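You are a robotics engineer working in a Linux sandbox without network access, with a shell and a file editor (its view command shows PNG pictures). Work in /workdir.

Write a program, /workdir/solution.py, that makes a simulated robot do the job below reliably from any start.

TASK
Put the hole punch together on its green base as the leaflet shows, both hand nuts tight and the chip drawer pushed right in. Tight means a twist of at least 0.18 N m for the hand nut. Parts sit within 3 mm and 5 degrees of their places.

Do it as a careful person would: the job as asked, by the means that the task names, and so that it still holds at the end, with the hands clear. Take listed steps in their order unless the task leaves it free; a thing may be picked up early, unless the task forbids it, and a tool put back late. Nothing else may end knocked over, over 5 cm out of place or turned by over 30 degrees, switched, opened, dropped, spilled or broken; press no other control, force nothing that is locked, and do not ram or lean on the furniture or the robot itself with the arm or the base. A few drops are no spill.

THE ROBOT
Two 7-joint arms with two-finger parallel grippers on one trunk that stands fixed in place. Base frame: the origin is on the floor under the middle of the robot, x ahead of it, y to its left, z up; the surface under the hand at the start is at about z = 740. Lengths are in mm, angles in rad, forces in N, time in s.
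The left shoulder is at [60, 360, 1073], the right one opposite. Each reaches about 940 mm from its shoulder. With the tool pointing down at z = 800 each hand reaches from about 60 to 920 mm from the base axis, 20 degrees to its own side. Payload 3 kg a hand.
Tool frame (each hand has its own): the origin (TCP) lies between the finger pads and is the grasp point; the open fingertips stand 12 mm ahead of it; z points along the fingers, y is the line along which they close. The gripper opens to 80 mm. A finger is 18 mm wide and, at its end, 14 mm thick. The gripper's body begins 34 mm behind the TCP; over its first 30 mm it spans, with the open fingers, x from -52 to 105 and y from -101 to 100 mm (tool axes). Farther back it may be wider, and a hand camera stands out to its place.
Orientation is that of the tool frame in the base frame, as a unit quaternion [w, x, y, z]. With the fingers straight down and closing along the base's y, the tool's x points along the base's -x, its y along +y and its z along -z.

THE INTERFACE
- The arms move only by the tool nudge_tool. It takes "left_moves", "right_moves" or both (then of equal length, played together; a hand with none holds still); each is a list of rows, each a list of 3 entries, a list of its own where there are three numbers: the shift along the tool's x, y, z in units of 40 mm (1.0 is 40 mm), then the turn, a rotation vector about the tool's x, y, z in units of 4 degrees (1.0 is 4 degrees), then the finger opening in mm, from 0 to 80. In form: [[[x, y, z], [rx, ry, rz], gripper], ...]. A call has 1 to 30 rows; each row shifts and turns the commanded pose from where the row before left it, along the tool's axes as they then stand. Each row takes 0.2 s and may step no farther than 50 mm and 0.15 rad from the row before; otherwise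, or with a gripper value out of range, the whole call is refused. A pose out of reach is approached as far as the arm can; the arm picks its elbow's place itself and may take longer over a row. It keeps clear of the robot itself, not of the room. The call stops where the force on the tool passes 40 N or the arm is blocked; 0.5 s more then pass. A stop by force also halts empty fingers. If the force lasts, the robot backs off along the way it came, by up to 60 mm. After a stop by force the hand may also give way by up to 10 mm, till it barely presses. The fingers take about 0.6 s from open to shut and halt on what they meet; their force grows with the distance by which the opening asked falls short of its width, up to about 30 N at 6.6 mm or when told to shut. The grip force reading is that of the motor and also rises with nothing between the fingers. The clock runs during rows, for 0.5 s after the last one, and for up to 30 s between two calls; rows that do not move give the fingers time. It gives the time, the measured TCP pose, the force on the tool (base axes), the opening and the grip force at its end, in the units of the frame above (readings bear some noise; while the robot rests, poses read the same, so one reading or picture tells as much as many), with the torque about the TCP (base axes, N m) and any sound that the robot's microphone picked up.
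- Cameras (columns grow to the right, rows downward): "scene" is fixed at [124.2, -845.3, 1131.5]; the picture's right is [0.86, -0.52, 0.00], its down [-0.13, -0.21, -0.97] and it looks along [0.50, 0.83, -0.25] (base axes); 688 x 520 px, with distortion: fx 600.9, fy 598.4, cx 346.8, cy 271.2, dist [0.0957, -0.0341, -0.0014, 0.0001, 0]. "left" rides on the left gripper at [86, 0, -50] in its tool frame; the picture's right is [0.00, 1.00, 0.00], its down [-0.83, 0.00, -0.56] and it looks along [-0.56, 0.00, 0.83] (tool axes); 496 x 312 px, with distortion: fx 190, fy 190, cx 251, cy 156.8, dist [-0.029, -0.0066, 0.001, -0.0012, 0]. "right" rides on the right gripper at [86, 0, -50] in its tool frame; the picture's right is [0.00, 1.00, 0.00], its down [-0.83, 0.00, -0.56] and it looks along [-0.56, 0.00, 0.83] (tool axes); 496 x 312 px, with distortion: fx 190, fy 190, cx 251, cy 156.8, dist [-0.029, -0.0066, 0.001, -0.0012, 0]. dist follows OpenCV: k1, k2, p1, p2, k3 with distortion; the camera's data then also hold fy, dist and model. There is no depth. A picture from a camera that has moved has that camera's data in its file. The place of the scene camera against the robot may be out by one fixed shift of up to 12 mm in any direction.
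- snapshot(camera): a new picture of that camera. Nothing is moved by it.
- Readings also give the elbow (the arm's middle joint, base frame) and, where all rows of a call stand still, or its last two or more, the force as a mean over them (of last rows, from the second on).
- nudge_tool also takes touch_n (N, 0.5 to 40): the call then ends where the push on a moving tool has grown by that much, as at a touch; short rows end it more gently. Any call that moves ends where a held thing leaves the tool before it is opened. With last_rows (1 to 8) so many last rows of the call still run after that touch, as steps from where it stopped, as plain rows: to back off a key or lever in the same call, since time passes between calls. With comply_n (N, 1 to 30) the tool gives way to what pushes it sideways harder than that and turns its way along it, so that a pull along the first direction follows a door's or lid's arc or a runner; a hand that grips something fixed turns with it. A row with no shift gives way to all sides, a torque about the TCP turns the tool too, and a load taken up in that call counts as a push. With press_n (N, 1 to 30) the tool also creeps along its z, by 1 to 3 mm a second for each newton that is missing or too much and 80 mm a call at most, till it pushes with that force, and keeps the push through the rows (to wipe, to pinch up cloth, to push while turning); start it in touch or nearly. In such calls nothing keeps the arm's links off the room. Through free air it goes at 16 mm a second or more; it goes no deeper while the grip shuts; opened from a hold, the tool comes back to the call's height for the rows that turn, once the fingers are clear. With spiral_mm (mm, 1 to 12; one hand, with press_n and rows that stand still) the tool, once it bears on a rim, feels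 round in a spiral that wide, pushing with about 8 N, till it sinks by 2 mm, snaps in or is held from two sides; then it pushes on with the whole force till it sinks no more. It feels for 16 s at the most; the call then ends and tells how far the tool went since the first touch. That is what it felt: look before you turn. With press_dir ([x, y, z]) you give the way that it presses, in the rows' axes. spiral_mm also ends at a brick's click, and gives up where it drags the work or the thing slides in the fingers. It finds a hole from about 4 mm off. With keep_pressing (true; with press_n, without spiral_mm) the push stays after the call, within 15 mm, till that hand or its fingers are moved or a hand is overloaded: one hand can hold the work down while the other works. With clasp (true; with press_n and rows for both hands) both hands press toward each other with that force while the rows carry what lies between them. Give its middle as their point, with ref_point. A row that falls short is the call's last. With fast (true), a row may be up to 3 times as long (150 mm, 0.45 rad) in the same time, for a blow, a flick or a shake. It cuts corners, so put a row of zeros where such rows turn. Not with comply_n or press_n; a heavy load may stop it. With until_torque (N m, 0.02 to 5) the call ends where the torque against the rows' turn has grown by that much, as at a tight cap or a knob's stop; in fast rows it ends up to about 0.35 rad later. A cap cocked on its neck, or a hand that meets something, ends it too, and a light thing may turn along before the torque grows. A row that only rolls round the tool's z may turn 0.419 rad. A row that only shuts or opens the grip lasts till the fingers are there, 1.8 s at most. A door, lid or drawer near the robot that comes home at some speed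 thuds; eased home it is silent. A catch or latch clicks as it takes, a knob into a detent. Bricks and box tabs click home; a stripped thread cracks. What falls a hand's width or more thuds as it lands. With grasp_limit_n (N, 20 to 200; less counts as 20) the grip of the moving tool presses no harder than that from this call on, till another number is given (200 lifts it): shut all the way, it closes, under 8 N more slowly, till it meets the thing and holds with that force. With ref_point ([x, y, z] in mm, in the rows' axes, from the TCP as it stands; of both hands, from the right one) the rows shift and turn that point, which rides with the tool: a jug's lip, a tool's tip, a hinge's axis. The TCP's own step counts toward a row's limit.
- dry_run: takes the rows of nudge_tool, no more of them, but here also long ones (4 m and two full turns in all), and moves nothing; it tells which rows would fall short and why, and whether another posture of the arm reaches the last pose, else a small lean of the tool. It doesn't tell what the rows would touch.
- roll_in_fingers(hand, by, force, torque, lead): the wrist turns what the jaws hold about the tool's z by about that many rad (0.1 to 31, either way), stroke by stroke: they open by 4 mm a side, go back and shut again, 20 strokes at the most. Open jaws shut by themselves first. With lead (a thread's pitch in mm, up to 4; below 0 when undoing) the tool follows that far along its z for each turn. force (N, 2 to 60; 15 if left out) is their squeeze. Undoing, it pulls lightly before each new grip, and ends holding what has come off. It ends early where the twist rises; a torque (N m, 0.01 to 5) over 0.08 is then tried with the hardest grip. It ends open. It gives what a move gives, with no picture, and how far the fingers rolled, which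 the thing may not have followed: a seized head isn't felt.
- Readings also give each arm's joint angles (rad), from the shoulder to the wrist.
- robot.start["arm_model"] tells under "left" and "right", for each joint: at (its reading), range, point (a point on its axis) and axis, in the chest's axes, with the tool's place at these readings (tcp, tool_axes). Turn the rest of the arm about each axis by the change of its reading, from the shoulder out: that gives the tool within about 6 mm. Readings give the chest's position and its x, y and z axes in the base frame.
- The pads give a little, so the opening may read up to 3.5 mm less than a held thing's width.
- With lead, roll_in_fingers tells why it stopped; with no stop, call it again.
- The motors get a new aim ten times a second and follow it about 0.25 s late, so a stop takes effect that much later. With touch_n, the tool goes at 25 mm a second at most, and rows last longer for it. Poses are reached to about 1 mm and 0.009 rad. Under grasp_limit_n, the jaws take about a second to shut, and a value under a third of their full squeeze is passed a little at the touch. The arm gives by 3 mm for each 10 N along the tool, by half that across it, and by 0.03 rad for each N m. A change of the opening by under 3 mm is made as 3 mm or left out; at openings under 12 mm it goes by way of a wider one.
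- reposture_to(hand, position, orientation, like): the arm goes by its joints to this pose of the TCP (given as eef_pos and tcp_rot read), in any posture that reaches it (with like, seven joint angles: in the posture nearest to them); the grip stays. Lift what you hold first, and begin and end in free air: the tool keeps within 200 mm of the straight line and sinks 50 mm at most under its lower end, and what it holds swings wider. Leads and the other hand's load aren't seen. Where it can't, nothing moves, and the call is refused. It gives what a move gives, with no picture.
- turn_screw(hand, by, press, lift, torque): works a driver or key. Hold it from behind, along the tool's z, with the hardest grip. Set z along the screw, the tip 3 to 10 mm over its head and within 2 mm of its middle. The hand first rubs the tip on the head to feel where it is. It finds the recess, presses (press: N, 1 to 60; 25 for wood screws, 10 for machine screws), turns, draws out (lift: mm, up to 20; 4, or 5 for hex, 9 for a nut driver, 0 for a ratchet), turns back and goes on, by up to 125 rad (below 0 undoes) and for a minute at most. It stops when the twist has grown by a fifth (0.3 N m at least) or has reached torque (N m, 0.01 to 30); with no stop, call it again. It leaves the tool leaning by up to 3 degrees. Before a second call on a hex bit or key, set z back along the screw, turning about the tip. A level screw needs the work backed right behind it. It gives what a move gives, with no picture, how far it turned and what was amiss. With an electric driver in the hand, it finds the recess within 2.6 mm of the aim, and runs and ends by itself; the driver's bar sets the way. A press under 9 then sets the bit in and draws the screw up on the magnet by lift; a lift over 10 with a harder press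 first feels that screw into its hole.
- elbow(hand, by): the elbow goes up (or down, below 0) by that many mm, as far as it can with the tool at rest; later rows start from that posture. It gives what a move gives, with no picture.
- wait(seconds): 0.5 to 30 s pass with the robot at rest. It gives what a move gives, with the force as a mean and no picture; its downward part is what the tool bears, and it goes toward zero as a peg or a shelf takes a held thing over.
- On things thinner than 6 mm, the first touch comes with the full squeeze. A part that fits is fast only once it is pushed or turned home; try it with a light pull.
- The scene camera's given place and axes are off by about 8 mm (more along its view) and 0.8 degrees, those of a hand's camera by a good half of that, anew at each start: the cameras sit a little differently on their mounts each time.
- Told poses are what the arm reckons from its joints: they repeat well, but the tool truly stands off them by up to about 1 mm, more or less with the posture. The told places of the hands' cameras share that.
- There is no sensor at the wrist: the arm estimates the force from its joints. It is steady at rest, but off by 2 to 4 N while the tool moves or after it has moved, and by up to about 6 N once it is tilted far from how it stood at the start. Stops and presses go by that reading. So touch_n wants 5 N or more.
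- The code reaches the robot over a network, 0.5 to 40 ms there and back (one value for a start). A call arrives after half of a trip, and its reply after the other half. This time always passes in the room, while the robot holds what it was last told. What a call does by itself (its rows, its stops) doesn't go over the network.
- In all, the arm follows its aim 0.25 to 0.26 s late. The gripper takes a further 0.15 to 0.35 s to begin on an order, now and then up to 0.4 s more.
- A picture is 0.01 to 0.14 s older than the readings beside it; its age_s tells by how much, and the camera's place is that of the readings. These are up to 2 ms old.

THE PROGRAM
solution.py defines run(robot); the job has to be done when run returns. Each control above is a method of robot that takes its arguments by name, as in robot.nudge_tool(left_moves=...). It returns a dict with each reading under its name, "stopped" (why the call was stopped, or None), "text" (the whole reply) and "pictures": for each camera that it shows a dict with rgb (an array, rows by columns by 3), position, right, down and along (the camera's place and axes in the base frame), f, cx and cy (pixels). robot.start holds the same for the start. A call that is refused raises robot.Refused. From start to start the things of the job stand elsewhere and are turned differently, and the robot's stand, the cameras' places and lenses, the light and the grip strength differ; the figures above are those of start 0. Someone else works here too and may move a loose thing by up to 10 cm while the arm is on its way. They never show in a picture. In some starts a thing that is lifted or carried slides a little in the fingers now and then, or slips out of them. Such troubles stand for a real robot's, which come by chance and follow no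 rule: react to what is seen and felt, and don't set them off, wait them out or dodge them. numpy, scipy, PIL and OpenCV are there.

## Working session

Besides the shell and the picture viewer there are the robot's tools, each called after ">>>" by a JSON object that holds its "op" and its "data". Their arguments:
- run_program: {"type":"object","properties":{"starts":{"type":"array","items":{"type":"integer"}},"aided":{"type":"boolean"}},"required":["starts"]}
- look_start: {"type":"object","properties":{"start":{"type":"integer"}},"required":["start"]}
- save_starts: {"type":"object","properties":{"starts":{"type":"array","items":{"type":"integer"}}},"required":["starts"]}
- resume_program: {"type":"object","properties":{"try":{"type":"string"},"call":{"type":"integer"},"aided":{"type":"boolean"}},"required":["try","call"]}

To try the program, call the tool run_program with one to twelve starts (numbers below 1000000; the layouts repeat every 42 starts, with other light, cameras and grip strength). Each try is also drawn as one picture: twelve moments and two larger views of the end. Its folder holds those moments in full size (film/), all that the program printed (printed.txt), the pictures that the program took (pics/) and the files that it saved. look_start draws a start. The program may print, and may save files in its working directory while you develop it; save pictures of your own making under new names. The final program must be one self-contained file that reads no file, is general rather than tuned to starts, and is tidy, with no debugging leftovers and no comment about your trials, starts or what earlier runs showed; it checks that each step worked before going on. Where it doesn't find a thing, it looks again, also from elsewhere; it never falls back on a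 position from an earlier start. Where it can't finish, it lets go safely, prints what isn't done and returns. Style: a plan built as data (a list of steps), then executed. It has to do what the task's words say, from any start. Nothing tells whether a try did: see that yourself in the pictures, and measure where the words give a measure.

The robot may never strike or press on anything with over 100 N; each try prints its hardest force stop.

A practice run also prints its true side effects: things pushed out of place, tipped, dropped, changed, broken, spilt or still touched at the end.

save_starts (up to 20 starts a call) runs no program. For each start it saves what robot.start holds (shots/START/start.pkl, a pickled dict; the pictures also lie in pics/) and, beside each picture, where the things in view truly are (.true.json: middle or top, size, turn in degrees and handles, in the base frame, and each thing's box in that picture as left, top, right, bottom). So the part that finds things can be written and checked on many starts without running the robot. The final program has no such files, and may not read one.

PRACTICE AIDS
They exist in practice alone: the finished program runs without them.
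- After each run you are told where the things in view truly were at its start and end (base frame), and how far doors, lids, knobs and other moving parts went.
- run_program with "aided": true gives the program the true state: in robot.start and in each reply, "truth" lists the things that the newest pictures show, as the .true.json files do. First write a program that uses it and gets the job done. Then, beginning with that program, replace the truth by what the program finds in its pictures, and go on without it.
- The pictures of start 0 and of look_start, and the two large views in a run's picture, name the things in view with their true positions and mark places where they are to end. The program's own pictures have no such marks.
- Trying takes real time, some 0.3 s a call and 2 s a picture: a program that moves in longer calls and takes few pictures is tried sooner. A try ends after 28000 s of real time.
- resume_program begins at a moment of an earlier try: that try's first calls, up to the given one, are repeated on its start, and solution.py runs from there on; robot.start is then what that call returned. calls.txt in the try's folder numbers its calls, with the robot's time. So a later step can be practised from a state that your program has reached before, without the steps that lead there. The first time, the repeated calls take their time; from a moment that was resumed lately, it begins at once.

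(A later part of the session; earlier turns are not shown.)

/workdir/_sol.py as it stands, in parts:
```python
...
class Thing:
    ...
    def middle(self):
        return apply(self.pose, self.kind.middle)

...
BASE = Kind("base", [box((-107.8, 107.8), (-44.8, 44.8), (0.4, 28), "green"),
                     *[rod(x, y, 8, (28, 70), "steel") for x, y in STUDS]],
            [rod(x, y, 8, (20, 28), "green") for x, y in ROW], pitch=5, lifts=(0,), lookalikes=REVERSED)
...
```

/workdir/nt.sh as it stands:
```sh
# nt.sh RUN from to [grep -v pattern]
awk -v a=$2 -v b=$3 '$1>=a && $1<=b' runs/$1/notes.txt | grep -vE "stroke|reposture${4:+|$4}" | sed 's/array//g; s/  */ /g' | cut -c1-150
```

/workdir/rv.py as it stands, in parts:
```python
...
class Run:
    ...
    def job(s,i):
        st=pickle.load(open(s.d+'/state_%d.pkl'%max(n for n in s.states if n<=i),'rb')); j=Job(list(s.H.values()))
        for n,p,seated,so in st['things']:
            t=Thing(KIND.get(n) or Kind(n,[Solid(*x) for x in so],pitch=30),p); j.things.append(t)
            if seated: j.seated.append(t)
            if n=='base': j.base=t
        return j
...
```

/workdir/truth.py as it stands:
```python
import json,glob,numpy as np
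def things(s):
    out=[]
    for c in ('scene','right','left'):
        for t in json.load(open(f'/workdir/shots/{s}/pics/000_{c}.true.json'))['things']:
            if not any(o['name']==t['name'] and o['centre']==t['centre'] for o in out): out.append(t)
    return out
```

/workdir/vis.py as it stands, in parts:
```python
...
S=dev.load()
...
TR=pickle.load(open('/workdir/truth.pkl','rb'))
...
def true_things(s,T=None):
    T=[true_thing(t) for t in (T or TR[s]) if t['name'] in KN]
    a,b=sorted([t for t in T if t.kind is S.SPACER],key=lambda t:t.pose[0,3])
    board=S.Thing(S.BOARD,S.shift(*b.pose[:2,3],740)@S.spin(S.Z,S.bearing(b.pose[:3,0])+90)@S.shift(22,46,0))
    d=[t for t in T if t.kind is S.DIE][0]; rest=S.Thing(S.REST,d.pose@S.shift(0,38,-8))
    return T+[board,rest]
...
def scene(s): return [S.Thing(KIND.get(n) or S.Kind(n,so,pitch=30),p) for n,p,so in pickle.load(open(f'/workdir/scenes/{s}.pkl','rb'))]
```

```bash
cd /workdir && sh nt.sh 034_start132 300 700 "correction|at grip|width|stroke|twist" | cut -c1-170 | head -150
```

```text
316 sits hand nut 0.33 [591.7 -29.2 804.6] [-0.6 -1. -0.4] tilt 1
316 STEP stand a spring in each counterbore
316 MOVE spring fit right [ 688.3 -307.5 752.8] -> [570.3 33.8 793. ] w 12 24.0 24.0 cost 0 0 0
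318 refit spring 0.64 [ 688.7 -307.5 752.9] [0.4 0. 0.1] tilt 0
324 in hand 0.22 [ 0.1 -0.1 0.1] [ 0.1 0. -0. ]
324 off [ 0.8 -0.4 0.6] 0.2
326 in hand 0.21 [ 0.1 -0.1 0.1] [ 0. 0. -0.]
326 off [0.4 0. 0. ] 0.6
326 TRUE [569.0, 33.0, 814.0] est [569.4 33.2 813.2] yaw -144.0 tilt 0
327 insert 4.6 of 8.0 [ 1.9 -0.2 -4.6] [-0.6 -1.4 8.5] 
328 feel 5.4 [ 1.5 1.5 -5.4] [ 2.5 -0.8 1.4] it sank and bears again, or is held from two sides; the com
330 in hand 0.10 [-0.6 0.2 -0.8] [-0. -0. 0.]
330 off [-0.8 -1.3 0.7] 0.8
332 in hand 0.08 [-0.6 0.3 -0.9] [-0. -0. 0.]
332 off [-0.4 -0.2 -0.5] 0.0
332 TRUE [568.0, 33.0, 815.0] est [570.1 33.4 813.7] yaw -156.0 tilt 10
333 insert 6.2 of 8.0 [ 0.5 0. -6.2] [ 2.5 -1.6 5.5] 
334 feel 6.7 [ 0.5 1.1 -6.7] [ 2.7 -0.2 1.2] it sank and bears again, or is held from two sides; the com
337 sits spring 0.01 [570.4 33.4 806. ] [ 0.1 -0.4 -0. ] tilt 0
337 look_around [570.6 34.5 807. ]
351 refit press bar 0.19 [681.9 59.8 758.9] [0.1 0.1 0. ] tilt 0
351 refit pin 0.26 [405.2 49.3 745.3] [-0. 0.2 -0. ] tilt 84
351 refit pin 0.28 [455.2 -25.2 745.4] [-2.9 1.8 0.1] tilt 84
351 refit spring 0.12 [572.7 33.7 806. ] [ 2.4 -0.1 -0. ] tilt 1
351 sits spring 0.13 [572.6 33.7 805.3] [ 2.3 -0.1 -0.7] tilt 1
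351 TRUE [581.0, 34.0, 802.0] est [570.3 33.8 806. ] yaw -89.0 tilt 90
355 sits spring 0.13 [571.6 32.1 807.7] [ 1.2 -1.7 1.7] tilt 2
355 MOVE spring fit left [700. 199.8 752.8] -> [570.3 65.8 793. ] w 12 24.0 24.0 cost 0 0 0
357 refit spring 0.57 [699.7 199.9 752.9] [-0.3 0.1 0.1] tilt 0
363 in hand 0.22 FREE(0.13) [1.3 0.2 3.5] [ 0.1 -1.2 -0. ]
363 off [-0.4 -1.7 3.9] 1.2
365 in hand 0.22 [0.1 0.1 0.1] [ 0.1 -0. -0.1]
365 off [ 0.1 1.1 -4.3] 0.9
366 off [0.1 0.2 0.1] 0.3
366 TRUE [570.0, 65.0, 814.0] est [570.7 64.9 814.1] yaw 8.0 tilt 0
367 insert 8.2 of 8.0 [-0.2 0.2 -8.2] [ 0.3 -0.1 2.6] 
370 sits spring 0.36 [570.8 65.7 806.6] [ 0.5 -0.1 0.6] tilt 1
370 TRUE [570.0, 65.0, 806.0] est [570.3 65.8 806. ] yaw 8.0 tilt 0
374 sits spring 0.12 [571.3 32.5 807.4] [ 1. -1.3 1.4] tilt 2
374 sits spring 0.61 [570.5 64.7 806.7] [ 0.1 -1.1 0.7] tilt 0
374 MOVE spring fit right [ 520.4 -271.9 752.8] -> [570.3 1.8 793. ] w 12 24.0 24.0 cost 3 0 1
377 refit spring 0.68 [ 520.5 -272. 752.9] [ 0. -0. 0.1] tilt 0
385 in hand 0.65 [ 0.3 -0.2 0.4] [ 0.3 0. -0.2]
385 off [ 0.2 -0.4 0.5] 0.4
385 TRUE [570.0, 3.0, 814.0] est [570.5 2.1 813.7] yaw 176.0 tilt 1
386 insert 4.5 of 8.0 [ 0.5 0.1 -4.5] [-0.2 -2.1 8.9] 
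387 feel 10.0 [ 0.6 -2.7 -10. ] [-0.1 0.1 1.8] it sank and bears again, or is held from two sides; the com
390 sits spring 0.67 [570.8 0.6 806.6] [ 0.5 -1.2 0.6] tilt 1
390 TRUE [571.0, 1.0, 806.0] est [570.3 1.8 806. ] yaw 172.0 tilt 0
395 sits spring 0.11 [570.5 33.5 806.7] [ 0.2 -0.3 0.7] tilt 0
395 sits spring 0.63 [570.2 64.7 806.8] [-0.1 -1.1 0.8] tilt 1
395 sits spring 0.64 [570.2 1.1 807. ] [-0.2 -0.7 1. ] tilt 0
395 MOVE spring fit left [ 393.4 -215.3 752.7] -> [570.4 97.8 793. ] w 12 24.0 24.0 cost 3 1 1
399 refit spring 0.54 [ 393.4 -215.7 752.9] [ 0.1 -0.5 0.2] tilt 0
406 in hand 0.53 [ 0.2 -0.2 0.2] [ 0.4 0.1 -0.3]
406 off [ 1. -0.6 0.8] 0.4
408 in hand 0.50 [ 0.3 -0.2 0.2] [ 0.3 0.2 -0.2]
408 off [ 0.3 -0.2 -0. ] 0.3
408 TRUE [570.0, 97.0, 815.0] est [570. 97.3 814.5] yaw -61.0 tilt 1
409 insert 8.1 of 8.0 [ 0.2 0.7 -8.1] [ 1.9 -0.8 2.1] 
412 sits spring 0.59 [570.2 98.2 806.3] [-0.2 0.4 0.3] tilt 1
412 TRUE [571.0, 98.0, 806.0] est [570.4 97.8 806. ] yaw -61.0 tilt 0
418 sits spring 0.12 [571. 32.9 806.8] [ 0.7 -0.9 0.8] tilt 0
418 sits spring 0.62 [570.5 64.8 806.4] [ 0.2 -1. 0.4] tilt 0
418 sits spring 0.64 [570.7 0.9 806.3] [ 0.4 -0.9 0.3] tilt 1
418 sits spring 0.62 [570.6 97.8 806.4] [ 0.2 -0. 0.4] tilt 1
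418 STEP put a pin through each spring
418 MOVE pin fit right [455.2 -25.2 745.4] -> [570.3 65.8 779. ] w 14 26.0 26.0 cost 1 0 1
423 refit pin 0.34 [455.2 -25.4 745.3] [-0. -0.2 -0.1] tilt 84
431 in hand 0.25 [ 0.4 -0.2 0.4] [ 0.3 0. -0.3]
431 off [ 0.7 -0.3 0.4] 0.0
432 off [-0.5 0.1 -0.4] 0.1
432 TRUE [571.0, 66.0, 848.0] est [570.8 65.6 848. ] yaw -165.0 tilt 0
433 insert 37.3 of 38.0 [ -0.4 0.4 -37.3] [-1.5 0. 1.3] 
436 sits pin 0.32 [570.9 65.7 803.2] [ 0.5 -0.1 -0.5] tilt 1
436 TRUE [570.0, 66.0, 804.0] est [570.3 65.8 803.6] yaw -166.0 tilt 0
441 sits spring 0.10 [571.1 32.1 808. ] [ 0.8 -1.7 2. ] tilt 2
441 sits spring 0.36 [570.6 65. 806. ] [ 0.2 -0.7 -0. ] tilt 0
441 sits spring 0.60 [570.4 1.2 806.7] [ 0.1 -0.6 0.7] tilt 0
441 sits spring 0.63 [570.8 97.8 806.5] [0.5 0. 0.5] tilt 1
441 sits pin 0.31 [570.6 65.9 803.7] [0.2 0.1 0. ] tilt 0
441 MOVE pin fit left [405.2 49.3 745.3] -> [570.3 33.8 779. ] w 14 26.0 26.0 cost 1 1 1
445 refit pin 0.30 [405.9 48.9 745.3] [ 0.7 -0.4 0. ] tilt 84
452 in hand 0.16 [-0. 0.5 -0.1] [-0.6 0. 0.5]
452 off [-0.4 1. 1.4] 0.3
453 off [-0.1 -0.2 -0.1] 0.2
453 TRUE [570.0, 34.0, 848.0] est [570.4 34.1 847.8] yaw 30.0 tilt 1
454 insert 24.7 of 38.0 [ -0.1 -0.3 -24.7] [-1.3 -0.4 1.4] the force on the tool changed by as much as was asked; the 
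455 LOST pin [569. 46.1 831.4] 0.0 stopped in row 1 (left hand): the held thing left the tool; the commanded pose i
455 feel 37.0 [ 1. 2.8 -37. ] [-2.1 -0.7 2.5] the held thing left the tool; the commanded pose is now the 
456 look_around [568.5 45.6 873.4]
464 refit press bar 0.17 [681.9 59.8 758.9] [-0. 0. -0.] tilt 0
464 sits pin 0.01 [571.4 95.8 803.2] [ 1.1 -2. -0.5] tilt 1
464 sits pin 0.06 [570.7 33.1 804.6] [ 0.4 -0.7 0.9] tilt 1
464 sits pin 0.13 [571. 2.6 803.9] [0.6 0.8 0.2] tilt 1
468 sits spring 0.00 [569.9 35.2 805.5] [-0.5 1.4 -0.5] tilt 1
468 sits spring 0.37 [570.8 64.9 806. ] [ 0.4 -0.9 0. ] tilt 0
468 sits spring 0.04 [570. 0.9 806. ] [-0.3 -0.9 0. ] tilt 0
468 sits spring 0.64 [570.9 98. 806.3] [0.6 0.2 0.3] tilt 1
468 sits pin 0.35 [570.8 65.9 803.6] [ 0.4 0.1 -0.1] tilt 0
468 sits pin 0.01 [569.9 2.2 800.7] [-0.5 0.4 -3. ] tilt 1
474 sits spring 0.00 [570.5 35.2 806. ] [0.2 1.4 0. ] tilt 0
474 sits spring 0.15 [571.8 -0.6 807.4] [ 1.5 -2.4 1.4] tilt 1
474 sits pin 0.02 [571.5 3. 804.7] [1.2 1.2 1.1] tilt 1
474 refit press bar 0.18 [681.8 59.6 758.9] [-0.1 -0.2 0. ] tilt 0
474 sits spring 0.00 [570.5 35.2 806. ] [0.2 1.4 0. ] tilt 0
474 sits spring 0.04 [569.9 0.7 805.1] [-0.4 -1.1 -0.9] tilt 1
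474 found spring 2 (0, 8)
474 found spring 2 (28, 34, 57) (([571., -9., 802.]), 0.35) (([582., 42., 802.]), 0.18)
474 found pin 1 (0, 8) (([736., 57., 762.]), 0.12)
474 MOVE spring lift right [571. -9.4 802.5] -> [461.8 -11.4 746. ] w 26 38.0 38.0 cost 4 1 0
478 refit spring 0.13 [573.8 -10. 802.6] [ 2.8 -0.6 0.1] tilt 90
478 no longer clear
478 MOVE spring lift right [573.8 -10. 802.6] -> [469.1 -18.7 746. ] w 26 38.0 38.0 cost 4 1 0
481 refit spring 0.33 [571.4 -10. 801.8] [-2.4 -0. -0.8] tilt 92
484 look_around [573.8 -10. 802.6]
488 refit press bar 0.12 [681.9 59.6 758.9] [0.1 0. 0.1] tilt 0
488 refit spring 0.11 [582.2 43.7 802. ] [0.2 1.2 0.3] tilt 91
488 refit pin 0.08 [734.1 58.9 761.7] [-2. 2. 0.1] tilt 97
488 sits spring 0.00 [570.8 34. 806.2] [0.5 0.2 0.2] tilt 0
488 sits spring 0.01 [571.1 1.1 805.9] [ 0.7 -0.6 -0.1] tilt 0
488 found spring 1 (0, 8)
488 found spring 1 (28, 34, 57) (([571., -10., 803.]), 0.31)
488 MOVE spring lift left [570.8 -10.3 802.9] -> [443.4 99.8 746. ] w 28 40.0 40.0 cost 4 1 0
491 refit spring 0.39 [569.3 -9.4 803.8] [-1.5 0.9 1. ] tilt 89
502 refit spring 0.16 [432.4 98.6 746. ] [ 2.4 -2.2 -0.4] tilt 90
502 TRUE [432.0, 98.0, 746.0] est [432.4 98.6 746. ] yaw 96.0 tilt 90
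502 MOVE spring lift right [432.4 98.6 746. ] -> [480.3 -0.2 739.9] w 12 24.0 24.0 cost 6 4 1
507 refit spring 0.73 [431.3 98.3 746. ] [-1.1 -0.3 -0. ] tilt 90
507 no longer clear
507 MOVE spring fit left [431.3 98.3 746. ] -> [441.6 18.3 746. ] w 12 24.0 24.0 cost 0 0 0
512 refit spring 0.58 [432.1 98.1 746. ] [ 0.8 -0.2 0. ] tilt 90
521 refit spring 0.60 [429.3 24.5 746.1] [-0.3 0.1 0.2] tilt 90
521 TRUE [429.0, 25.0, 746.0] est [429.3 24.5 746.1] yaw 59.0 tilt 90
521 MOVE spring fit left [429.3 24.5 746.1] -> [441.6 18.3 746. ] w 12 24.0 24.0 cost 0 0 0
523 refit spring 0.64 [429.4 24.2 746.1] [ 0.1 -0.3 0. ] tilt 90
532 refit spring 0.63 [430.5 25.3 746. ] [0. 0.1 0.3] tilt 90
532 TRUE [431.0, 25.0, 746.0] est [430.5 25.3 746. ] yaw 61.0 tilt 90
532 MOVE spring fit left [430.5 25.3 746. ] -> [441.6 18.3 746. ] w 12 24.0 24.0 cost 0 0 0
534 refit spring 0.61 [430.5 25.4 746. ] [-0.1 0.1 -0. ] tilt 90
543 refit spring 0.54 [430.4 24.8 746. ] [-0.2 -0.2 0.3] tilt 90
543 TRUE [431.0, 25.0, 746.0] est [430.4 24.8 746. ] yaw 61.0 tilt 90
543 MOVE spring fit left [430.4 24.8 746. ] -> [441.6 18.3 746. ] w 12 24.0 24.0 cost 0 0 0
545 refit spring 0.59 [430.7 24.8 746. ] [ 0.3 -0. -0. ] tilt 90
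554 refit spring 0.56 [430.5 24.4 746. ] [-0. -0.1 -0.9] tilt 90
554 TRUE [431.0, 25.0, 746.0] est [430.5 24.4 746. ] yaw 61.0 tilt 90
554 MOVE spring fit left [430.5 24.4 746. ] -> [441.6 18.3 746. ] w 12 24.0 24.0 cost 0 0 0
556 refit spring 0.61 [430.6 24.4 746.1] [0.2 0. 0. ] tilt 90
565 refit spring 0.62 [430.5 25. 746. ] [ 0.3 -0.2 1. ] tilt 90
565 TRUE [431.0, 25.0, 746.0] est [430.5 25. 746. ] yaw 60.0 tilt 90
```

```bash
cd /workdir && cat > st1.py <<'E'
import glob,re,sys
kind=sys.argv[1]
for d in sorted(sum([glob.glob('runs/%s_*'%p) for p in sys.argv[2:]],[])):
    cur=None; out=[]
    for l in open(d+'/notes.txt'):
        w=l.split()
        if 'MOVE' in l:
            cur=[] if 'MOVE '+kind+' fit' in l else None
            if cur is not None: out.append(cur); cur.append(w[0]+':')
        if cur is None: continue
        if ' insert ' in l: cur.append('i'+w[2])
        if ' feel ' in l: cur.append('f'+w[2])
        if ' in hand ' in l: cur.append('h'+w[3][1:]+('F' if 'FREE' in l else ''))
        if 'LOST' in l: cur.append('LOST')
        if 'get rid' in l: cur.append('RID')
        if ' sits '+kind in l and not any(c[0]=='s' for c in cur): cur.append('s'+l.split(kind)[1].split()[0][1:])
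    print(d[5:],' | '.join(' '.join(c) for c in out if any(x[0]=='i' for x in c)))
E
python st1.py spring 032 033 034
```

```text
032_start16 
032_start27 
032_start29 
032_start34 
032_start41 
032_start9 
033_start0 279: h.27 h.29 i7.6 s.40 | 298: h.44 h.43 i8.3 s.30 | 318: h.66 h.66 i7.2 s.49 | 338: h.43 h.45 i8.0 s.26
033_start1 314: h.62 i7.1 s.54 | 330: h.55 h.55 i7.9 s.53 | 350: h.50 h.51 i7.9 s.48 | 370: h.49 h.49 i6.9 s.63
033_start27 297: h.19 i8.2 s.52 | 314: h.26 i8.0 s.30 | 334: h.36 h.35 i7.2 s.51 | 354: h.54 h.45 i7.1 s.52
033_start29 292: h.35 h.20 i6.9 s.19 | 313: h.38 h.45 i6.7 s.37 | 333: h.51 h.50 i8.3 s.58 | 352: h.36 h.35 i8.1 s.48
033_start3 346: h.14 i7.6 s.31 | 366: h.51 i8.1 s.38 | 383: h.46 h.44 i8.0 s.39 | 405: h.21 h.32 i8.0 s.34
033_start4 281: h.54 i7.9 s.57 | 297: h.51 i8.1 s.61 | 313: h.64 h.53 i7.9 s.64 | 331: h.39 h.27 i8.0 s.49
033_start41 303: h.47 h.47 i8.6 s.53 | 321: h.49 i7.5 s.45 | 337: h.55 h.65 i8.0 s.62 | 356: h.51 h.45 i8.2 s.37
033_start5 340: h.37 h.37 i8.3 s.60 | 363: h.52 i8.0 s.50 | 382: h.54 h.48 i7.5 s.70 | 444: h.60 h.60 i8.2 s.59
033_start7 306: h.39 i8.3 s.45 | 322: h.33 h.28 i7.7 s.43 | 340: h.59 i7.3 s.59 | 359: h.44 h.43 i7.4 s.57
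033_start8 293: h.26 h.31 i8.5 s.35 | 314: h.45 h.37 i7.6 s.50 | 332: h.42 h.60 i8.0 s.45 | 352: h.55 h.51 i8.2 s.60
034_start128 311: h.86F h.58 i7.3 s.61 | 331: h.58 h.53 i8.3 s.36 | 353: h.51 i7.3 s.53 | 371: h.42 h.41 i7.6 s.42
034_start132 316: h.22 h.21 i4.6 f5.4 h.10 h.08 i6.2 f6.7 s.01 | 355: h.22F h.22 i8.2 s.36 | 374: h.65 i4.5 f10.0 s.67 | 395: h.53 h.50 i8.1 s.59
034_start135 306: h.40 h.43 i7.5 s.30 | 326: h.37 h.41 i7.6 s.25 | 346: h.50 i7.6 s.65 | 366: h.33 h.31 i7.6 s.12
034_start136 306: h.43 h.37 i7.6 s.61 | 331: h.14 h.15 i8.4 s.25 | 349: h.79 i7.8 s.65 | 403: h.73F h.59 i8.0 s.50
034_start137 304: h.79 i8.6 s.65 | 323: h.54 h.61 i8.9 s.62 | 343: h.52 h.49 i7.8 s.58 | 366: h.50 h.52 i7.9 s.50
034_start138 340: h.78 h.73 i8.7 s.61 | 358: h.56 h.62 i7.5 s.62 | 376: h.61 h.59 i7.6 s.67 | 394: h.56 h.56 i8.0 s.60
034_start139 291: h.12 h.12 i8.0 s.20 | 311: h.59 i7.9 s.58 | 329: h.46 h.49 i8.2 s.58 | 351: h.53 h.54 i7.5 s.65
034_start140 319: h.84 h.86 i7.7 s.68 | 340: h.57 h.56 i7.8 s.66 | 363: h.47 h.47 i7.5 s.31
034_start141 311: h.10 h.13 i7.7 s.36 | 331: h.60 i7.6 s.62 | 369: h.40 i7.4 s.47 | 385: h.18 h.41 i7.3 s.62
034_start142 297: h.72 h.68 i7.6 s.41 | 315: h.48 h.44 i7.7 s.43 | 333: h.44 h.45 i8.0 s.46 | 353: h.58 h.56 i8.1 s.57
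```

```bash
cd /workdir && for k in spring pin; do for d in runs/033_* runs/034_*; do echo -n "$k ${d#runs/}: "; grep "sits $k" $d/notes.txt | awk '{print $4"@"$1}' | sort -n | grep -v "^0.0[0-2]" | head -9 | tr '\n' ' '; echo; done; done
```

```text
spring 033_start0: 0.03@459 0.03@459 0.03@667 0.03@771 0.04@493 0.04@525 0.04@557 0.04@661 0.04@699 
spring 033_start1: 0.30@497 0.31@467 0.31@497 0.34@450 0.34@467 0.34@467 0.34@497 0.35@431 0.36@497 
spring 033_start27: 0.30@328 0.34@460 0.35@460 0.35@460 0.36@416 0.37@437 0.38@437 0.44@437 0.45@460 
spring 033_start29: 0.19@308 0.30@497 0.31@448 0.34@392 0.34@497 0.36@417 0.37@329 0.37@448 0.38@417 
spring 033_start3: 0.23@703 0.24@608 0.24@703 0.25@608 0.27@589 0.27@703 0.29@703 0.31@360 0.31@608 
spring 033_start4: 0.35@461 0.36@461 0.39@423 0.40@401 0.40@440 0.41@461 0.41@461 0.42@440 0.43@423 
spring 033_start41: 0.30@415 0.31@438 0.34@438 0.34@483 0.35@483 0.36@438 0.37@372 0.39@415 0.39@483 
spring 033_start5: 0.35@554 0.36@507 0.38@554 0.41@487 0.42@530 0.44@507 0.45@530 0.47@554 0.49@554 
spring 033_start7: 0.32@461 0.34@461 0.36@443 0.37@420 0.37@461 0.39@420 0.39@443 0.39@461 0.42@398 
spring 033_start8: 0.30@428 0.31@450 0.31@450 0.35@307 0.37@412 0.37@428 0.38@412 0.40@428 0.40@450 
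spring 034_start128: 0.23@436 0.23@458 0.23@483 0.24@483 0.27@483 0.29@416 0.29@436 0.29@458 0.31@458 
spring 034_start132: 0.04@468 0.04@474 0.10@441 0.11@395 0.12@374 0.12@418 0.13@351 0.13@355 0.15@474 
spring 034_start135: 0.12@381 0.15@457 0.20@509 0.21@457 0.23@434 0.23@509 0.24@457 0.25@341 0.25@509 
spring 034_start136: 0.25@345 0.30@535 0.32@492 0.33@469 0.33@535 0.34@535 0.36@517 0.37@535 0.38@447 
spring 034_start137: 0.39@474 0.39@474 0.40@427 0.40@448 0.42@448 0.43@411 0.43@427 0.43@474 0.45@474 
spring 034_start138: 0.33@455 0.34@435 0.35@455 0.35@478 0.35@502 0.36@502 0.37@502 0.41@478 0.43@478 
spring 034_start139: 0.20@306 0.30@455 0.30@455 0.33@433 0.39@413 0.40@413 0.40@433 0.40@455 0.41@455 
spring 034_start140: 0.31@379 0.35@437 0.36@545 0.36@692 0.38@363 0.40@574 0.40@656 0.42@527 0.43@386 
spring 034_start141: 0.20@469 0.22@486 0.23@447 0.23@486 0.28@469 0.30@426 0.30@469 0.32@447 0.32@486 
spring 034_start142: 0.24@891 0.33@415 0.33@891 0.34@504 0.34@504 0.34@891 0.36@891 0.38@415 0.38@504 
pin 033_start0: 0.04@436 0.17@396 0.25@453 0.26@419 0.27@419 0.30@400 0.31@453 0.48@414 
pin 033_start1: 0.24@446 0.27@431 0.30@426 0.32@450 0.32@463 0.33@497 0.33@497 0.34@467 0.35@467 
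pin 033_start27: 0.17@431 0.19@455 0.20@393 0.23@437 0.24@460 0.25@398 0.26@416 0.26@460 0.27@437 
pin 033_start29: 0.16@417 0.18@466 0.18@473 0.19@392 0.19@473 0.20@412 0.20@490 0.21@417 0.21@497 
pin 033_start3: 0.03@454 0.04@516 0.05@439 0.07@454 0.07@516 0.08@469 0.14@499 0.24@608 0.27@589 
pin 033_start4: 0.15@418 0.19@440 0.19@440 0.19@461 0.20@423 0.21@440 0.21@461 0.23@396 0.23@401 
pin 033_start41: 0.19@391 0.26@483 0.27@411 0.30@415 0.32@438 0.32@479 0.34@398 0.36@483 0.37@415 
pin 033_start5: 0.15@545 0.20@482 0.23@525 0.25@554 0.27@487 0.27@530 0.29@554 0.29@554 0.30@530 
pin 033_start7: 0.26@398 0.26@420 0.31@392 0.31@443 0.31@461 0.32@443 0.32@455 0.33@443 0.35@461 
pin 033_start8: 0.24@428 0.28@391 0.28@412 0.29@424 0.30@428 0.31@387 0.31@412 0.32@450 0.33@445 
pin 034_start128: 0.22@474 0.28@407 0.28@483 0.29@483 0.32@458 0.33@432 0.33@436 0.33@483 0.36@436 
pin 034_start132: 0.06@464 0.13@464 0.31@441 0.32@436 0.35@468 
pin 034_start135: 0.08@401 0.11@430 0.16@434 0.16@509 0.16@509 0.18@457 0.18@457 0.19@418 0.19@457 
pin 034_start136: 0.24@535 0.25@463 0.27@535 0.28@487 0.29@469 0.29@492 0.29@492 0.29@517 0.30@492 
pin 034_start137: 0.16@467 0.17@423 0.26@411 0.27@448 0.29@427 0.29@448 0.30@474 0.31@474 0.31@474 
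pin 034_start138: 0.12@430 0.21@502 0.23@502 0.25@495 0.27@455 0.27@455 0.27@478 0.29@478 0.31@435 
pin 034_start139: 0.22@433 0.24@413 0.25@455 0.25@455 0.26@388 0.27@433 0.27@455 0.28@408 0.28@413 
pin 034_start140: 
pin 034_start141: 0.25@447 0.27@447 0.27@469 0.27@469 0.28@482 0.29@421 0.30@443 0.31@469 0.31@486 
pin 034_start142: 0.03@516 0.12@387 0.17@396 0.17@415 0.18@500 0.18@891 0.19@504 0.20@415 0.20@504 
```

```bash
cd /workdir && grep -E "found pin|look_for|MOVE pin|look_around|LOST|refit pin|STEP|width" runs/034_start142/notes.txt | awk '$1<40 || $1>370' | sed 's/array//g; s/  */ /g' | cut -c1-150 | head -170
```

```text
0 STEP find the base and the parts
34 found pin 4 (0, 8) (([ 626., -245., 745.]), 0.23) (([660., 252., 745.]), 0.2) (([ 781., -163., 745.]), 0.09) (([530., 624., 745.]), 0.08)
34 STEP lay the die plate over the studs
374 STEP put a pin through each spring
374 MOVE pin fit right [427.3 20.5 745.3] -> [570.3 115.4 779. ] w 14 26.0 26.0 cost 1 1 1
377 refit pin 0.29 [428. 21.1 745.3] [0.7 0.6 0. ] tilt 84
380 width 12.4 [3.9 0. 1.6]
396 MOVE pin fit left [ 625.7 -244.8 745.4] -> [570.3 83.4 779. ] w 14 26.0 26.0 cost 1 2 1
399 refit pin 0.33 [ 627.1 -245.7 745.3] [ 1.4 -0.9 -0.1] tilt 84
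402 width 12.6 [ 0.5 -0.4 0.7]
415 look_for pin
451 found pin 2 (0, 8) (([512., -33., 745.]), 0.17) (([ 781., -163., 745.]), 0.1)
451 found pin 1 (28, 34, 57) (([565., 128., 821.]), 0.07)
451 MOVE pin lift left [511.6 -32.7 745.4] -> [442.5 -4.3 742.7] w 9 21.0 21.0 cost 3 0 0
453 refit pin 0.36 [516.4 -31.6 745.3] [ 4.7 1. -0.1] tilt 84
456 look_around [511.6 -32.7 745.4]
463 found pin 2 (0, 8) (([514., -32., 745.]), 0.28) (([513., -42., 766.]), 0.09)
463 found pin 1 (28, 34, 57) (([555., 34., 822.]), 0.11)
463 MOVE pin lift right [513.9 -32.5 745.3] -> [476.5 37.2 742.7] w 9 21.0 21.0 cost 3 0 0
465 refit pin 0.37 [514.6 -31.1 745.3] [ 0.7 1.4 -0. ] tilt 84
468 look_around [513.9 -32.5 745.3]
472 found pin 2 (0, 8) (([514., -33., 745.]), 0.26) (([511., -37., 764.]), 0.0)
472 found pin 2 (28, 34, 57) (([556., 34., 821.]), 0.12) (([582., 53., 821.]), 0.1)
472 MOVE pin lift left [513.9 -32.5 745.3] -> [454.8 24.5 742.7] w 9 21.0 21.0 cost 5 0 0
477 refit pin 0.31 [510.7 -34.7 745.3] [-3.2 -2.2 -0. ] tilt 84
480 width 7.4 [-0.9 -0.2 2.7]
486 refit pin 0.24 [433.4 25.9 745.3] [2.7 1.7 0.4] tilt 84
486 MOVE pin fit left [433.4 25.9 745.3] -> [570.3 147.4 779. ] w 14 26.0 26.0 cost 1 1 1
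488 refit pin 0.23 [433.7 25.2 745.3] [ 0.4 -0.7 0. ] tilt 84
491 width 12.4 [ 0.4 -0.8 1.4]
504 look_around [555.9 34.1 821.2]
510 found pin 1 (0, 8)
510 found pin 1 (28, 34, 57) (([564., 72., 818.]), 0.12)
510 look_around [563.7 71.7 817.9]
516 found pin 1 (0, 8)
516 found pin 1 (28, 34, 57) (([566., 66., 821.]), 0.08)
516 look_for pin
552 found pin 1 (0, 8) (([ 781., -163., 745.]), 0.09)
552 found pin 1 (28, 34, 57) (([580., 164., 800.]), 0.07)
552 look_for pin
584 found pin 1 (0, 8) (([581., 625., 745.]), 0.1)
584 MOVE pin lift left [581.4 625.2 745.3] -> [479.8 -0.6 742.7] w 9 21.0 21.0 cost 4 1 0
586 refit pin 0.00 [581.4 625.2 745.3] [ 0. 0. -0.] tilt 84
589 width 0.0 [ 0.2 -0.4 0. ]
591 look_around [581.4 625.2 745.3]
597 found pin 1 (0, 8) (([579., 623., 750.]), 0.26)
597 MOVE pin lift left [579.4 623.4 749.8] -> [442.5 -21.8 742.7] w 9 21.0 21.0 cost 4 1 0
599 refit pin 0.18 [578. 621.3 753.3] [-1.3 -2.1 3.5] tilt 84
602 width 0.0 [ 0. 0.2 -0.2]
604 look_around [579.4 623.4 749.8]
610 found pin 1 (0, 8) (([579., 622., 745.]), 0.2)
610 found pin 1 (28, 34, 57)
610 look_for pin
648 found pin 1 (0, 8) (([ 780., -163., 745.]), 0.11)
648 found pin 1 (28, 34, 57) (([580., 43., 803.]), 0.07)
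648 look_for pin
680 found pin 1 (0, 8) (([576., 620., 750.]), 0.13)
680 found pin 1 (28, 34, 57) (([579., 39., 801.]), 0.06)
680 look_for pin
716 found pin 1 (0, 8) (([532., 625., 745.]), 0.14)
716 MOVE pin lift left [532.2 625.3 745.3] -> [479.8 -0.6 742.7] w 9 21.0 21.0 cost 4 1 0
718 refit pin 0.25 [531.2 627. 745.3] [-1. 1.6 0. ] tilt 84
721 width 0.0 [-0.5 -0.1 0.1]
723 look_around [532.2 625.3 745.3]
729 refit pin 0.20 [580.4 623.8 745.3] [ 1. 1.3 -0. ] tilt 84
729 refit pin 0.18 [577.4 624.3 749.1] [ 1.1 4.3 -1.1] tilt 96
729 found pin 1 (0, 8) (([532., 624., 745.]), 0.24)
729 MOVE pin lift left [531.9 624.4 745.3] -> [467.6 3.2 742.7] w 9 21.0 21.0 cost 4 0 0
731 refit pin 0.23 [531.9 626. 745.3] [ 0. 1.6 -0. ] tilt 84
734 width 0.0 [0.7 1. 0.4]
736 look_around [531.9 624.4 745.3]
742 refit pin 0.20 [577.4 624.7 748.7] [ 0. 0.4 -0.4] tilt 95
742 found pin 1 (0, 8) (([532., 624., 745.]), 0.25)
742 found pin 1 (28, 34, 57)
742 look_for pin
780 found pin 1 (0, 8) (([ 781., -163., 745.]), 0.09)
780 found pin 1 (28, 34, 57) (([599., 137., 800.]), 0.05)
780 look_for pin
812 found pin 1 (0, 8) (([531., 617., 753.]), 0.14)
812 found pin 1 (28, 34, 57) (([565., 74., 823.]), 0.05)
812 look_for pin
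848 found pin 1 (0, 8) (([ 780., -164., 745.]), 0.14)
848 MOVE pin lift right [ 780.2 -163.8 745.2] -> [476.5 37.2 742.7] w 14 26.0 26.0 cost 0 0 0
851 refit pin 0.14 [ 779.9 -163.1 745.3] [-0.3 0.7 0.1] tilt 84
854 width 12.4 [2.4 0.3 3.8]
860 refit pin 0.09 [457.4 50.2 745.3] [ 2.3 0.3 -0.9] tilt 84
860 look_around [455.1 49.9 746.2]
865 found pin 1 (0, 8) (([457., 49., 745.]), 0.27)
865 MOVE pin fit right [457.4 49.2 745.4] -> [570.3 51.4 779. ] w 14 26.0 26.0 cost 1 1 1
868 refit pin 0.30 [458.3 49.9 745.3] [ 0.9 0.8 -0.1] tilt 84
871 width 12.4 [ 4.4 -0.8 2. ]
891 STEP slip the press bar over the posts
897 width 34.6 [-0.1 0.6 -0.4]
908 STEP start the chip drawer in its slot
915 width 23.2 [2.1 0.6 2.7]
935 width 23.2 [ 0.9 0.1 -0.8]
944 STEP push the chip drawer right in
```

```bash
cd /workdir && export OMP_NUM_THREADS=1 OPENBLAS_NUM_THREADS=1 && cat vis.py && cat > t14.py <<'E'
from vis import *
globals().update({k:v for k,v in S.__dict__.items() if k[0]!='_'})
P={}
for s in range(42):
    T=true_things(s); b=[t for t in T if t.kind is BASE][0]
    for t in T: P.setdefault(t.kind.name,[]).append([*t.middle,*(t.middle-b.middle)[:2],t.tilt])
for k,v in P.items():
    v=np.array(v); print(k,len(v),v.min(0).round(),v.max(0).round())
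E
python t14.py
```

```text
import dev,glob,numpy as np,cv2,pickle,time,sys
from truth import things
S=dev.load()
class R: pass
def survey(s,d=None):
    L=dev.readlog(d or glob.glob(f'runs/*_start{4200+s}')[0]); r=R(); r.start=L[0][2]
    H={k:S.Hand(r,k) for k in S.SIDES}; V=[]
    for n,k,rep in L[1:]:
        if 'left_eef_pos' in rep: [h.read(rep) for h in H.values()]
        if n=='snapshot': V.append(S.View(rep['pictures'][k['camera']],H[k['camera']]))
    for k,h in H.items():
        h.table_tint=S.commonest(np.concatenate([S.tints(v.rgb[:200:4,::4]).reshape(-1,3) for v in V if v.hand is h]),[.02,.02,.3])
    return H,V,L
def draw(v,things,sc=2,others=(),mask=True,crop=None):
    im=cv2.resize(np.clip(v.rgb*(170/np.exp(v.hand.table_tint[2])),0,255).astype(np.uint8),None,fx=sc,fy=sc,interpolation=cv2.INTER_CUBIC)
    if mask:
        for c in cv2.findContours(cv2.resize((v.open_pixels()>.5).astype(np.uint8),None,fx=sc,fy=sc,interpolation=0),1,1)[0]: cv2.drawContours(im,[c],0,(0,255,255),1)
    A=[]
    for t in things:
        o=S.Outline(v,t.kind,t.pose,S.solids_of([x for x in [*things,*others] if x is not t]),2)
        if not len(o.points): continue
        g,w=o.pull(np.zeros(len(o.points)),.6); A.append(o.anchors)
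        for a,ww in zip(o.anchors,w):
            x,y=np.round((a+.5)*sc-.5).astype(int); im[max(y-1,0):y+1,max(x-1,0):x+1]=(0,255,0) if ww>.25 else (255,0,255)
    if crop:
        c=(v.project(things[0].middle)*sc).astype(int); im=cv2.getRectSubPix(im,(crop,crop),(float(c[0]),float(c[1])))
    return im
CAL=pickle.load(open('/workdir/cal7.pkl','rb')) if glob.glob('/workdir/cal7.pkl') else None
def calibrated(s):
    H,V,L=survey(s)
    for k in H: H[k].offset,H[k].mount=CAL[s][1][k]
    return H,V,L,S.Thing(S.BASE,CAL[s][2])
def truths(L,s=None):
    out=[]
    for t in [t for n,k,r in L for t in r.get('truth',[])]+(things(s) if s is not None else []):
        if not any(o['name']==t['name'] and np.linalg.norm(np.subtract(o['centre'],t['centre']))<4 for o in out): out.append(t)
    return out
TR=pickle.load(open('/workdir/truth.pkl','rb'))
KN={'die plate':S.DIE,'guide block':S.GUIDE,'brass spacer':S.SPACER,'return spring':S.SPRING,'punch pin':S.PIN,'press bar':S.BAR,'chip drawer':S.DRAWER,'hand nut':S.NUT}
def true_thing(t):
    k=KN[t['name']]; R=S.spin(S.Z,t['yaw'])
    if t['tilt']>60: R=R@S.spin(S.X,t['tilt'])
    th=S.Thing(k,S.shift(*t['centre'])@R@S.shift(*-k.middle)); return th
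def true_things(s,T=None):
    T=[true_thing(t) for t in (T or TR[s]) if t['name'] in KN]
    a,b=sorted([t for t in T if t.kind is S.SPACER],key=lambda t:t.pose[0,3])
    board=S.Thing(S.BOARD,S.shift(*b.pose[:2,3],740)@S.spin(S.Z,S.bearing(b.pose[:3,0])+90)@S.shift(22,46,0))
    d=[t for t in T if t.kind is S.DIE][0]; rest=S.Thing(S.REST,d.pose@S.shift(0,38,-8))
    return T+[board,rest]
def best_views(V,t,others,n=4):
    sc=[]
    for v in V:
        p=S.apply(t.pose,t.kind.points[::max(1,len(t.kind.points)//40)]); e=v.camera[:3,3]
        sc.append((v.shows(v.project(p))&~S.solids_of(others).crossed(p,e)).mean()**2/np.linalg.norm(t.middle-e))
    return [V[i] for i in np.argsort(sc)[::-1][:n] if sc[i]>0]
KIND={k.name:k for k in (S.BASE,S.BOARD,S.DIE,S.GUIDE,S.REST,S.BAR,S.DRAWER,S.NUT,S.SPACER,S.SPRING,S.PIN)}
def scene(s): return [S.Thing(KIND.get(n) or S.Kind(n,so,pitch=30),p) for n,p,so in pickle.load(open(f'/workdir/scenes/{s}.pkl','rb'))]Traceback (most recent call last):
  File "/workdir/t14.py", line 5, in <module>
    T=true_things(s); b=[t for t in T if t.kind is BASE][0]
                        ~~~~~~~~~~~~~~~~~~~~~~~~~~~~~~~~^^^
IndexError: list index out of range
```

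```bash
cd /workdir && export OMP_NUM_THREADS=1 OPENBLAS_NUM_THREADS=1 && cat > t14.py <<'E'
from vis import *
globals().update({k:v for k,v in S.__dict__.items() if k[0]!='_'})
P={}
for s in range(42):
    T=true_things(s); b=scene(s)[0]
    for t in T: P.setdefault(t.kind.name,[]).append([*t.middle,*(t.middle-b.middle)[:2],t.tilt])
for k,v in P.items():
    v=np.array(v); print(k,len(v),v.min(0).round(),v.max(0).round())
print(sorted({t['name'] for s in range(42) for t in TR[s]}))
for s in range(0,42,3): print(s,scene(s)[0].middle.round(),[(t.kind.name,t.middle.round()[:2].tolist(),(2*t.kind.solids[0].half[:2]).round().tolist()) for t in scene(s) if t.kind.name in('tray','leaflet')])
E
python t14.py; python - <<'E'
from rv import *
r=Run('034_start142'); j=r.job(34)
print([(t.kind.name,t.middle.round(),t.kind.solids[0].half*2) for t in j.things if t.kind.name in('tray','leaflet','board')])
E
```

```text
die plate 42 [ 403.   98.  751. -176.  143.    0.] [747. 366. 751.  61. 218.   0.]
guide block 42 [ 410.  -30.  775. -196.  -30.    0.] [792. 442. 783. 112. 328.   0.]
spacer 84 [ 415. -311.  758. -165. -292.    0.] [ 708.  -91.  758.   31. -218.    0.]
spring 168 [ 346. -441.  746. -268. -491.    0.] [869. 218. 761. 254. 150.  90.]
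pin 168 [ 341. -410.  745. -255. -500.    0.] [870. 297. 764. 201. 198.  96.]
press bar 42 [ 427. -113.  759. -173.  -83.    0.] [828. 228. 759. 134. 130.   0.]
chip drawer 42 [ 368. -519.  748. -212. -472.    0.] [ 799. -226.  748.  158. -333.    0.]
hand nut 84 [ 467. -421.  748. -113. -384.    0.] [895.  61. 756. 224. -80.   0.]
board 42 [ 483. -265.  754.  -98. -247.    0.] [ 730.  -45.  754.   49. -181.    0.]
slat rest 42 [ 423.  136.  744. -157.  180.    0.] [747. 402. 744.  68. 253.   0.]
['brass letter', 'brass spacer', 'chip drawer', 'die plate', 'guide block', 'hand nut', 'locking wedge', 'parts board', 'press bar', 'punch pin', 'return spring', 'slat rest']
0 [680. 100. 775.] [('tray', [373.0, -449.0], [36.0, 40.0]), ('tray', [367.0, -319.0], [156.0, 28.0]), ('tray', [368.0, 531.0], [30.0, 172.0]), ('tray', [667.0, 529.0], [208.0, 124.0]), ('tray', [659.0, 642.0], [26.0, 96.0]), ('leaflet', [972.0, 585.0], [158.0, 340.0]), ('leaflet', [1002.0, -28.0], [424.0, 340.0])]
3 [630. 100. 775.] [('tray', [316.0, 526.0], [146.0, 26.0]), ('tray', [617.0, 530.0], [122.0, 208.0]), ('tray', [606.0, 642.0], [26.0, 86.0]), ('leaflet', [922.0, 94.0], [422.0, 340.0]), ('leaflet', [922.0, 594.0], [136.0, 340.0])]
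6 [580.  50. 775.] [('tray', [263.0, -363.0], [136.0, 20.0]), ('tray', [268.0, 458.0], [134.0, 30.0]), ('tray', [279.0, 578.0], [54.0, 52.0]), ('tray', [567.0, 482.0], [126.0, 208.0]), ('tray', [559.0, 592.0], [26.0, 96.0]), ('leaflet', [870.0, 532.0], [160.0, 340.0]), ('leaflet', [893.0, -74.0], [425.0, 340.0])]
9 [680.  49. 775.] [('tray', [367.0, -463.0], [28.0, 110.0]), ('tray', [363.0, 456.0], [108.0, 20.0]), ('tray', [379.0, 594.0], [20.0, 52.0]), ('tray', [667.0, 479.0], [208.0, 122.0]), ('tray', [655.0, 591.0], [88.0, 26.0]), ('leaflet', [969.0, 529.0], [164.0, 340.0]), ('leaflet', [995.0, 82.0], [426.0, 340.0])]
12 [680.  -0. 775.] [('tray', [366.0, 444.0], [118.0, 26.0]), ('tray', [375.0, 542.0], [26.0, 44.0]), ('tray', [667.0, 430.0], [208.0, 122.0]), ('tray', [659.0, 542.0], [96.0, 26.0]), ('leaflet', [971.0, 480.0], [164.0, 340.0]), ('leaflet', [1003.0, -10.0], [424.0, 340.0])]
15 [680. 100. 775.] [('tray', [383.0, 553.0], [204.0, 60.0]), ('tray', [667.0, 530.0], [208.0, 122.0]), ('tray', [656.0, 642.0], [26.0, 90.0]), ('leaflet', [970.0, 582.0], [160.0, 340.0]), ('leaflet', [1005.0, 78.0], [427.0, 340.0])]
18 [580.  50. 775.] [('tray', [288.0, 515.0], [180.0, 70.0]), ('tray', [567.0, 482.0], [126.0, 208.0]), ('tray', [559.0, 594.0], [22.0, 92.0]), ('leaflet', [870.0, 533.0], [158.0, 340.0]), ('leaflet', [897.0, 73.0], [429.0, 340.0])]
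21 [580. -50. 775.] [('tray', [277.0, 485.0], [40.0, 48.0]), ('tray', [568.0, 381.0], [124.0, 210.0]), ('tray', [560.0, 492.0], [26.0, 98.0]), ('leaflet', [871.0, 432.0], [160.0, 340.0]), ('leaflet', [897.0, -48.0], [424.0, 340.0])]
24 [580. 150. 775.] [('tray', [269.0, -360.0], [114.0, 32.0]), ('tray', [263.0, 539.0], [128.0, 20.0]), ('tray', [274.0, 693.0], [24.0, 42.0]), ('tray', [567.0, 580.0], [122.0, 208.0]), ('tray', [557.0, 692.0], [26.0, 88.0]), ('leaflet', [871.0, 633.0], [158.0, 340.0]), ('leaflet', [922.0, 124.0], [426.0, 340.0])]
27 [580. 100. 775.] [('tray', [274.0, 640.0], [30.0, 42.0]), ('tray', [567.0, 530.0], [122.0, 208.0]), ('tray', [559.0, 642.0], [26.0, 96.0]), ('leaflet', [871.0, 583.0], [158.0, 340.0]), ('leaflet', [910.0, 98.0], [424.0, 340.0])]
30 [580.  50. 775.] [('tray', [281.0, 512.0], [186.0, 56.0]), ('tray', [567.0, 480.0], [122.0, 208.0]), ('tray', [556.0, 592.0], [26.0, 86.0]), ('leaflet', [869.0, 535.0], [158.0, 340.0]), ('leaflet', [909.0, -72.0], [426.0, 340.0])]
33 [580.  -0. 775.] [('tray', [266.0, 432.0], [134.0, 26.0]), ('tray', [567.0, 430.0], [122.0, 208.0]), ('tray', [558.0, 543.0], [24.0, 86.0]), ('leaflet', [883.0, 415.0], [148.0, 340.0]), ('tray', [759.0, 535.0], [40.0, 40.0]), ('leaflet', [904.0, -9.0], [420.0, 340.0])]
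36 [681.  50. 775.] [('tray', [362.0, -302.0], [94.0, 16.0]), ('tray', [367.0, 491.0], [116.0, 26.0]), ('tray', [377.0, 594.0], [22.0, 46.0]), ('tray', [668.0, 480.0], [122.0, 208.0]), ('tray', [657.0, 592.0], [26.0, 90.0]), ('leaflet', [971.0, 532.0], [160.0, 340.0]), ('leaflet', [1003.0, -48.0], [426.0, 340.0])]
39 [580. 100. 775.] [('tray', [264.0, 512.0], [122.0, 22.0]), ('tray', [567.0, 530.0], [208.0, 122.0]), ('tray', [557.0, 642.0], [88.0, 26.0]), ('leaflet', [872.0, 585.0], [158.0, 340.0]), ('leaflet', [899.0, 93.0], [426.0, 340.0])]
[('board', array([ 580., -116.,  754.]), array([176., 136.,   8.])), ('tray', array([ 273., -454.,  756.]), array([28., 40.,  8.])), ('tray', array([ 265., -303.,  756.]), array([166.,  24.,   8.])), ('tray', array([268., 553., 756.]), array([ 30., 134.,   8.])), ('tray', array([567., 529., 756.]), array([208., 122.,   8.])), ('tray', array([560., 641., 756.]), array([26., 94.,  8.])), ('leaflet', array([871., 579., 852.]), array([157.64, 340.  , 105.  ])), ('leaflet', array([897., 113., 852.]), array([424., 340., 105.]))]
```

```bash
cd /workdir && python st1.py pin 033 034; grep -c LOST runs/03[34]*/notes.txt | tr '\n' ' '
```

```text
033_start0 358: h.32F i5.5 RID | 383: h.11 i34.1 s.17 | 400: h.22 i34.0 s.48 | 419: h.30F i33.7 s.04
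033_start1 413: h.14 i34.1 s.30 | 431: h.13 i33.9 s.24 | 450: h.14 i34.7 s.32 | 479: h.24 i33.9 s.35
033_start27 378: h.30 i34.8 s.20 | 398: h.12 i34.1 s.45 | 416: h.19 i30.9 f44.7 s.17 | 437: h.23 i34.5 s.19
033_start29 374: h.19 i33.4 s.34 | 392: h.17 i33.3 s.20 | 417: h.24F i7.7 RID s.24 | 448: h.20 i34.1 s.18 | 473: h.25 i34.1 s.20
033_start3 485: h.14 i33.6 s.14 | 565: h.21 i33.1 s.35 | 589: h.14 i33.4 s.27 | 686: h.18 i33.7 s.33
033_start4 350: h.22F i7.1 RID LOST s.00 | 377: h.11 i34.1 s.23 | 401: h.13 i33.8 s.15 | 423: h.14 i34.0 s.25 | 440: h.17 i34.4 s.30
033_start41 377: h.16 i33.7 s.19 | 398: h.22 i33.6 s.27 | 415: h.24 i30.3 f46.2 s.37 | 464: h.18 i34.4 s.32
033_start5 467: h.27 i34.3 s.20 | 487: h.28 i34.7 s.31 | 507: h.19 i34.2 s.23 | 530: h.14 i33.6 s.15
033_start7 377: h.21 i30.5 f44.2 s.31 | 398: h.35 i34.2 s.52 | 420: h.22 i34.5 s.39 | 443: h.23 i33.4 s.32
033_start8 374: h.25 i34.2 s.31 | 391: h.27 i34.0 s.44 | 412: h.14 i34.5 s.29 | 428: h.20 i34.2 s.33
034_start128 391: h.19 i38.2 s.28 | 416: h.25 i37.9 s.33 | 436: h.19 i38.5 s.38 | 458: h.25 i38.0 s.22
034_start132 418: h.25 i37.3 s.32 | 441: h.16 i24.7 LOST f37.0 s.01
034_start135 386: h.10 i37.6 s.08 | 418: h.12 i37.4 s.11 | 434: h.19 i37.9 s.33 | 493: h.15 i38.5 s.20
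034_start136 425: h.25 i37.8 s.47 | 447: h.24 i37.6 s.25 | 469: h.22 i38.4 s.28 | 517: h.11 i38.2 s.30
034_start137 389: h.43 i38.0 s.47 | 411: h.12 i38.3 s.17 | 427: h.29 i38.2 s.36 | 448: h.27 i37.6 s.16
034_start138 413: h.21 i30.2 f44.8 s.12 | 435: h.32 i37.6 s.36 | 455: h.18 i38.2 s.31 | 478: h.15 i37.2 s.25
034_start139 370: h.32 i37.6 s.42 | 388: h.23 i38.0 s.28 | 413: h.23 i38.0 s.36 | 433: h.14 i37.6 s.28
034_start140 
034_start141 407: h.19 i37.1 s.29 | 426: h.11 i37.5 s.30 | 447: h.17 i37.8 s.44 | 469: h.12 i38.3 s.28
034_start142 374: h.19 i38.0 s.12 | 396: h.11 i37.7 s.24 | 486: h.09 i37.9 s.18 | 865: h.26 i31.7 f45.4 s.33
runs/033_start0/notes.txt:0 runs/033_start1/notes.txt:2 runs/033_start27/notes.txt:0 runs/033_start29/notes.txt:0 runs/033_start3/notes.txt:1 runs/033_start4/notes.txt:1 runs/033_start41/notes.txt:1 runs/033_start5/notes.txt:1 runs/033_start7/notes.txt:0 runs/033_start8/notes.txt:0 runs/034_start128/notes.txt:0 runs/034_start132/notes.txt:1 runs/034_start135/notes.txt:0 runs/034_start136/notes.txt:3 runs/034_start137/notes.txt:0 runs/034_start138/notes.txt:0 runs/034_start139/notes.txt:0 runs/034_start140/notes.txt:5 runs/034_start141/notes.txt:2 runs/034_start142/notes.txt:0 
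```

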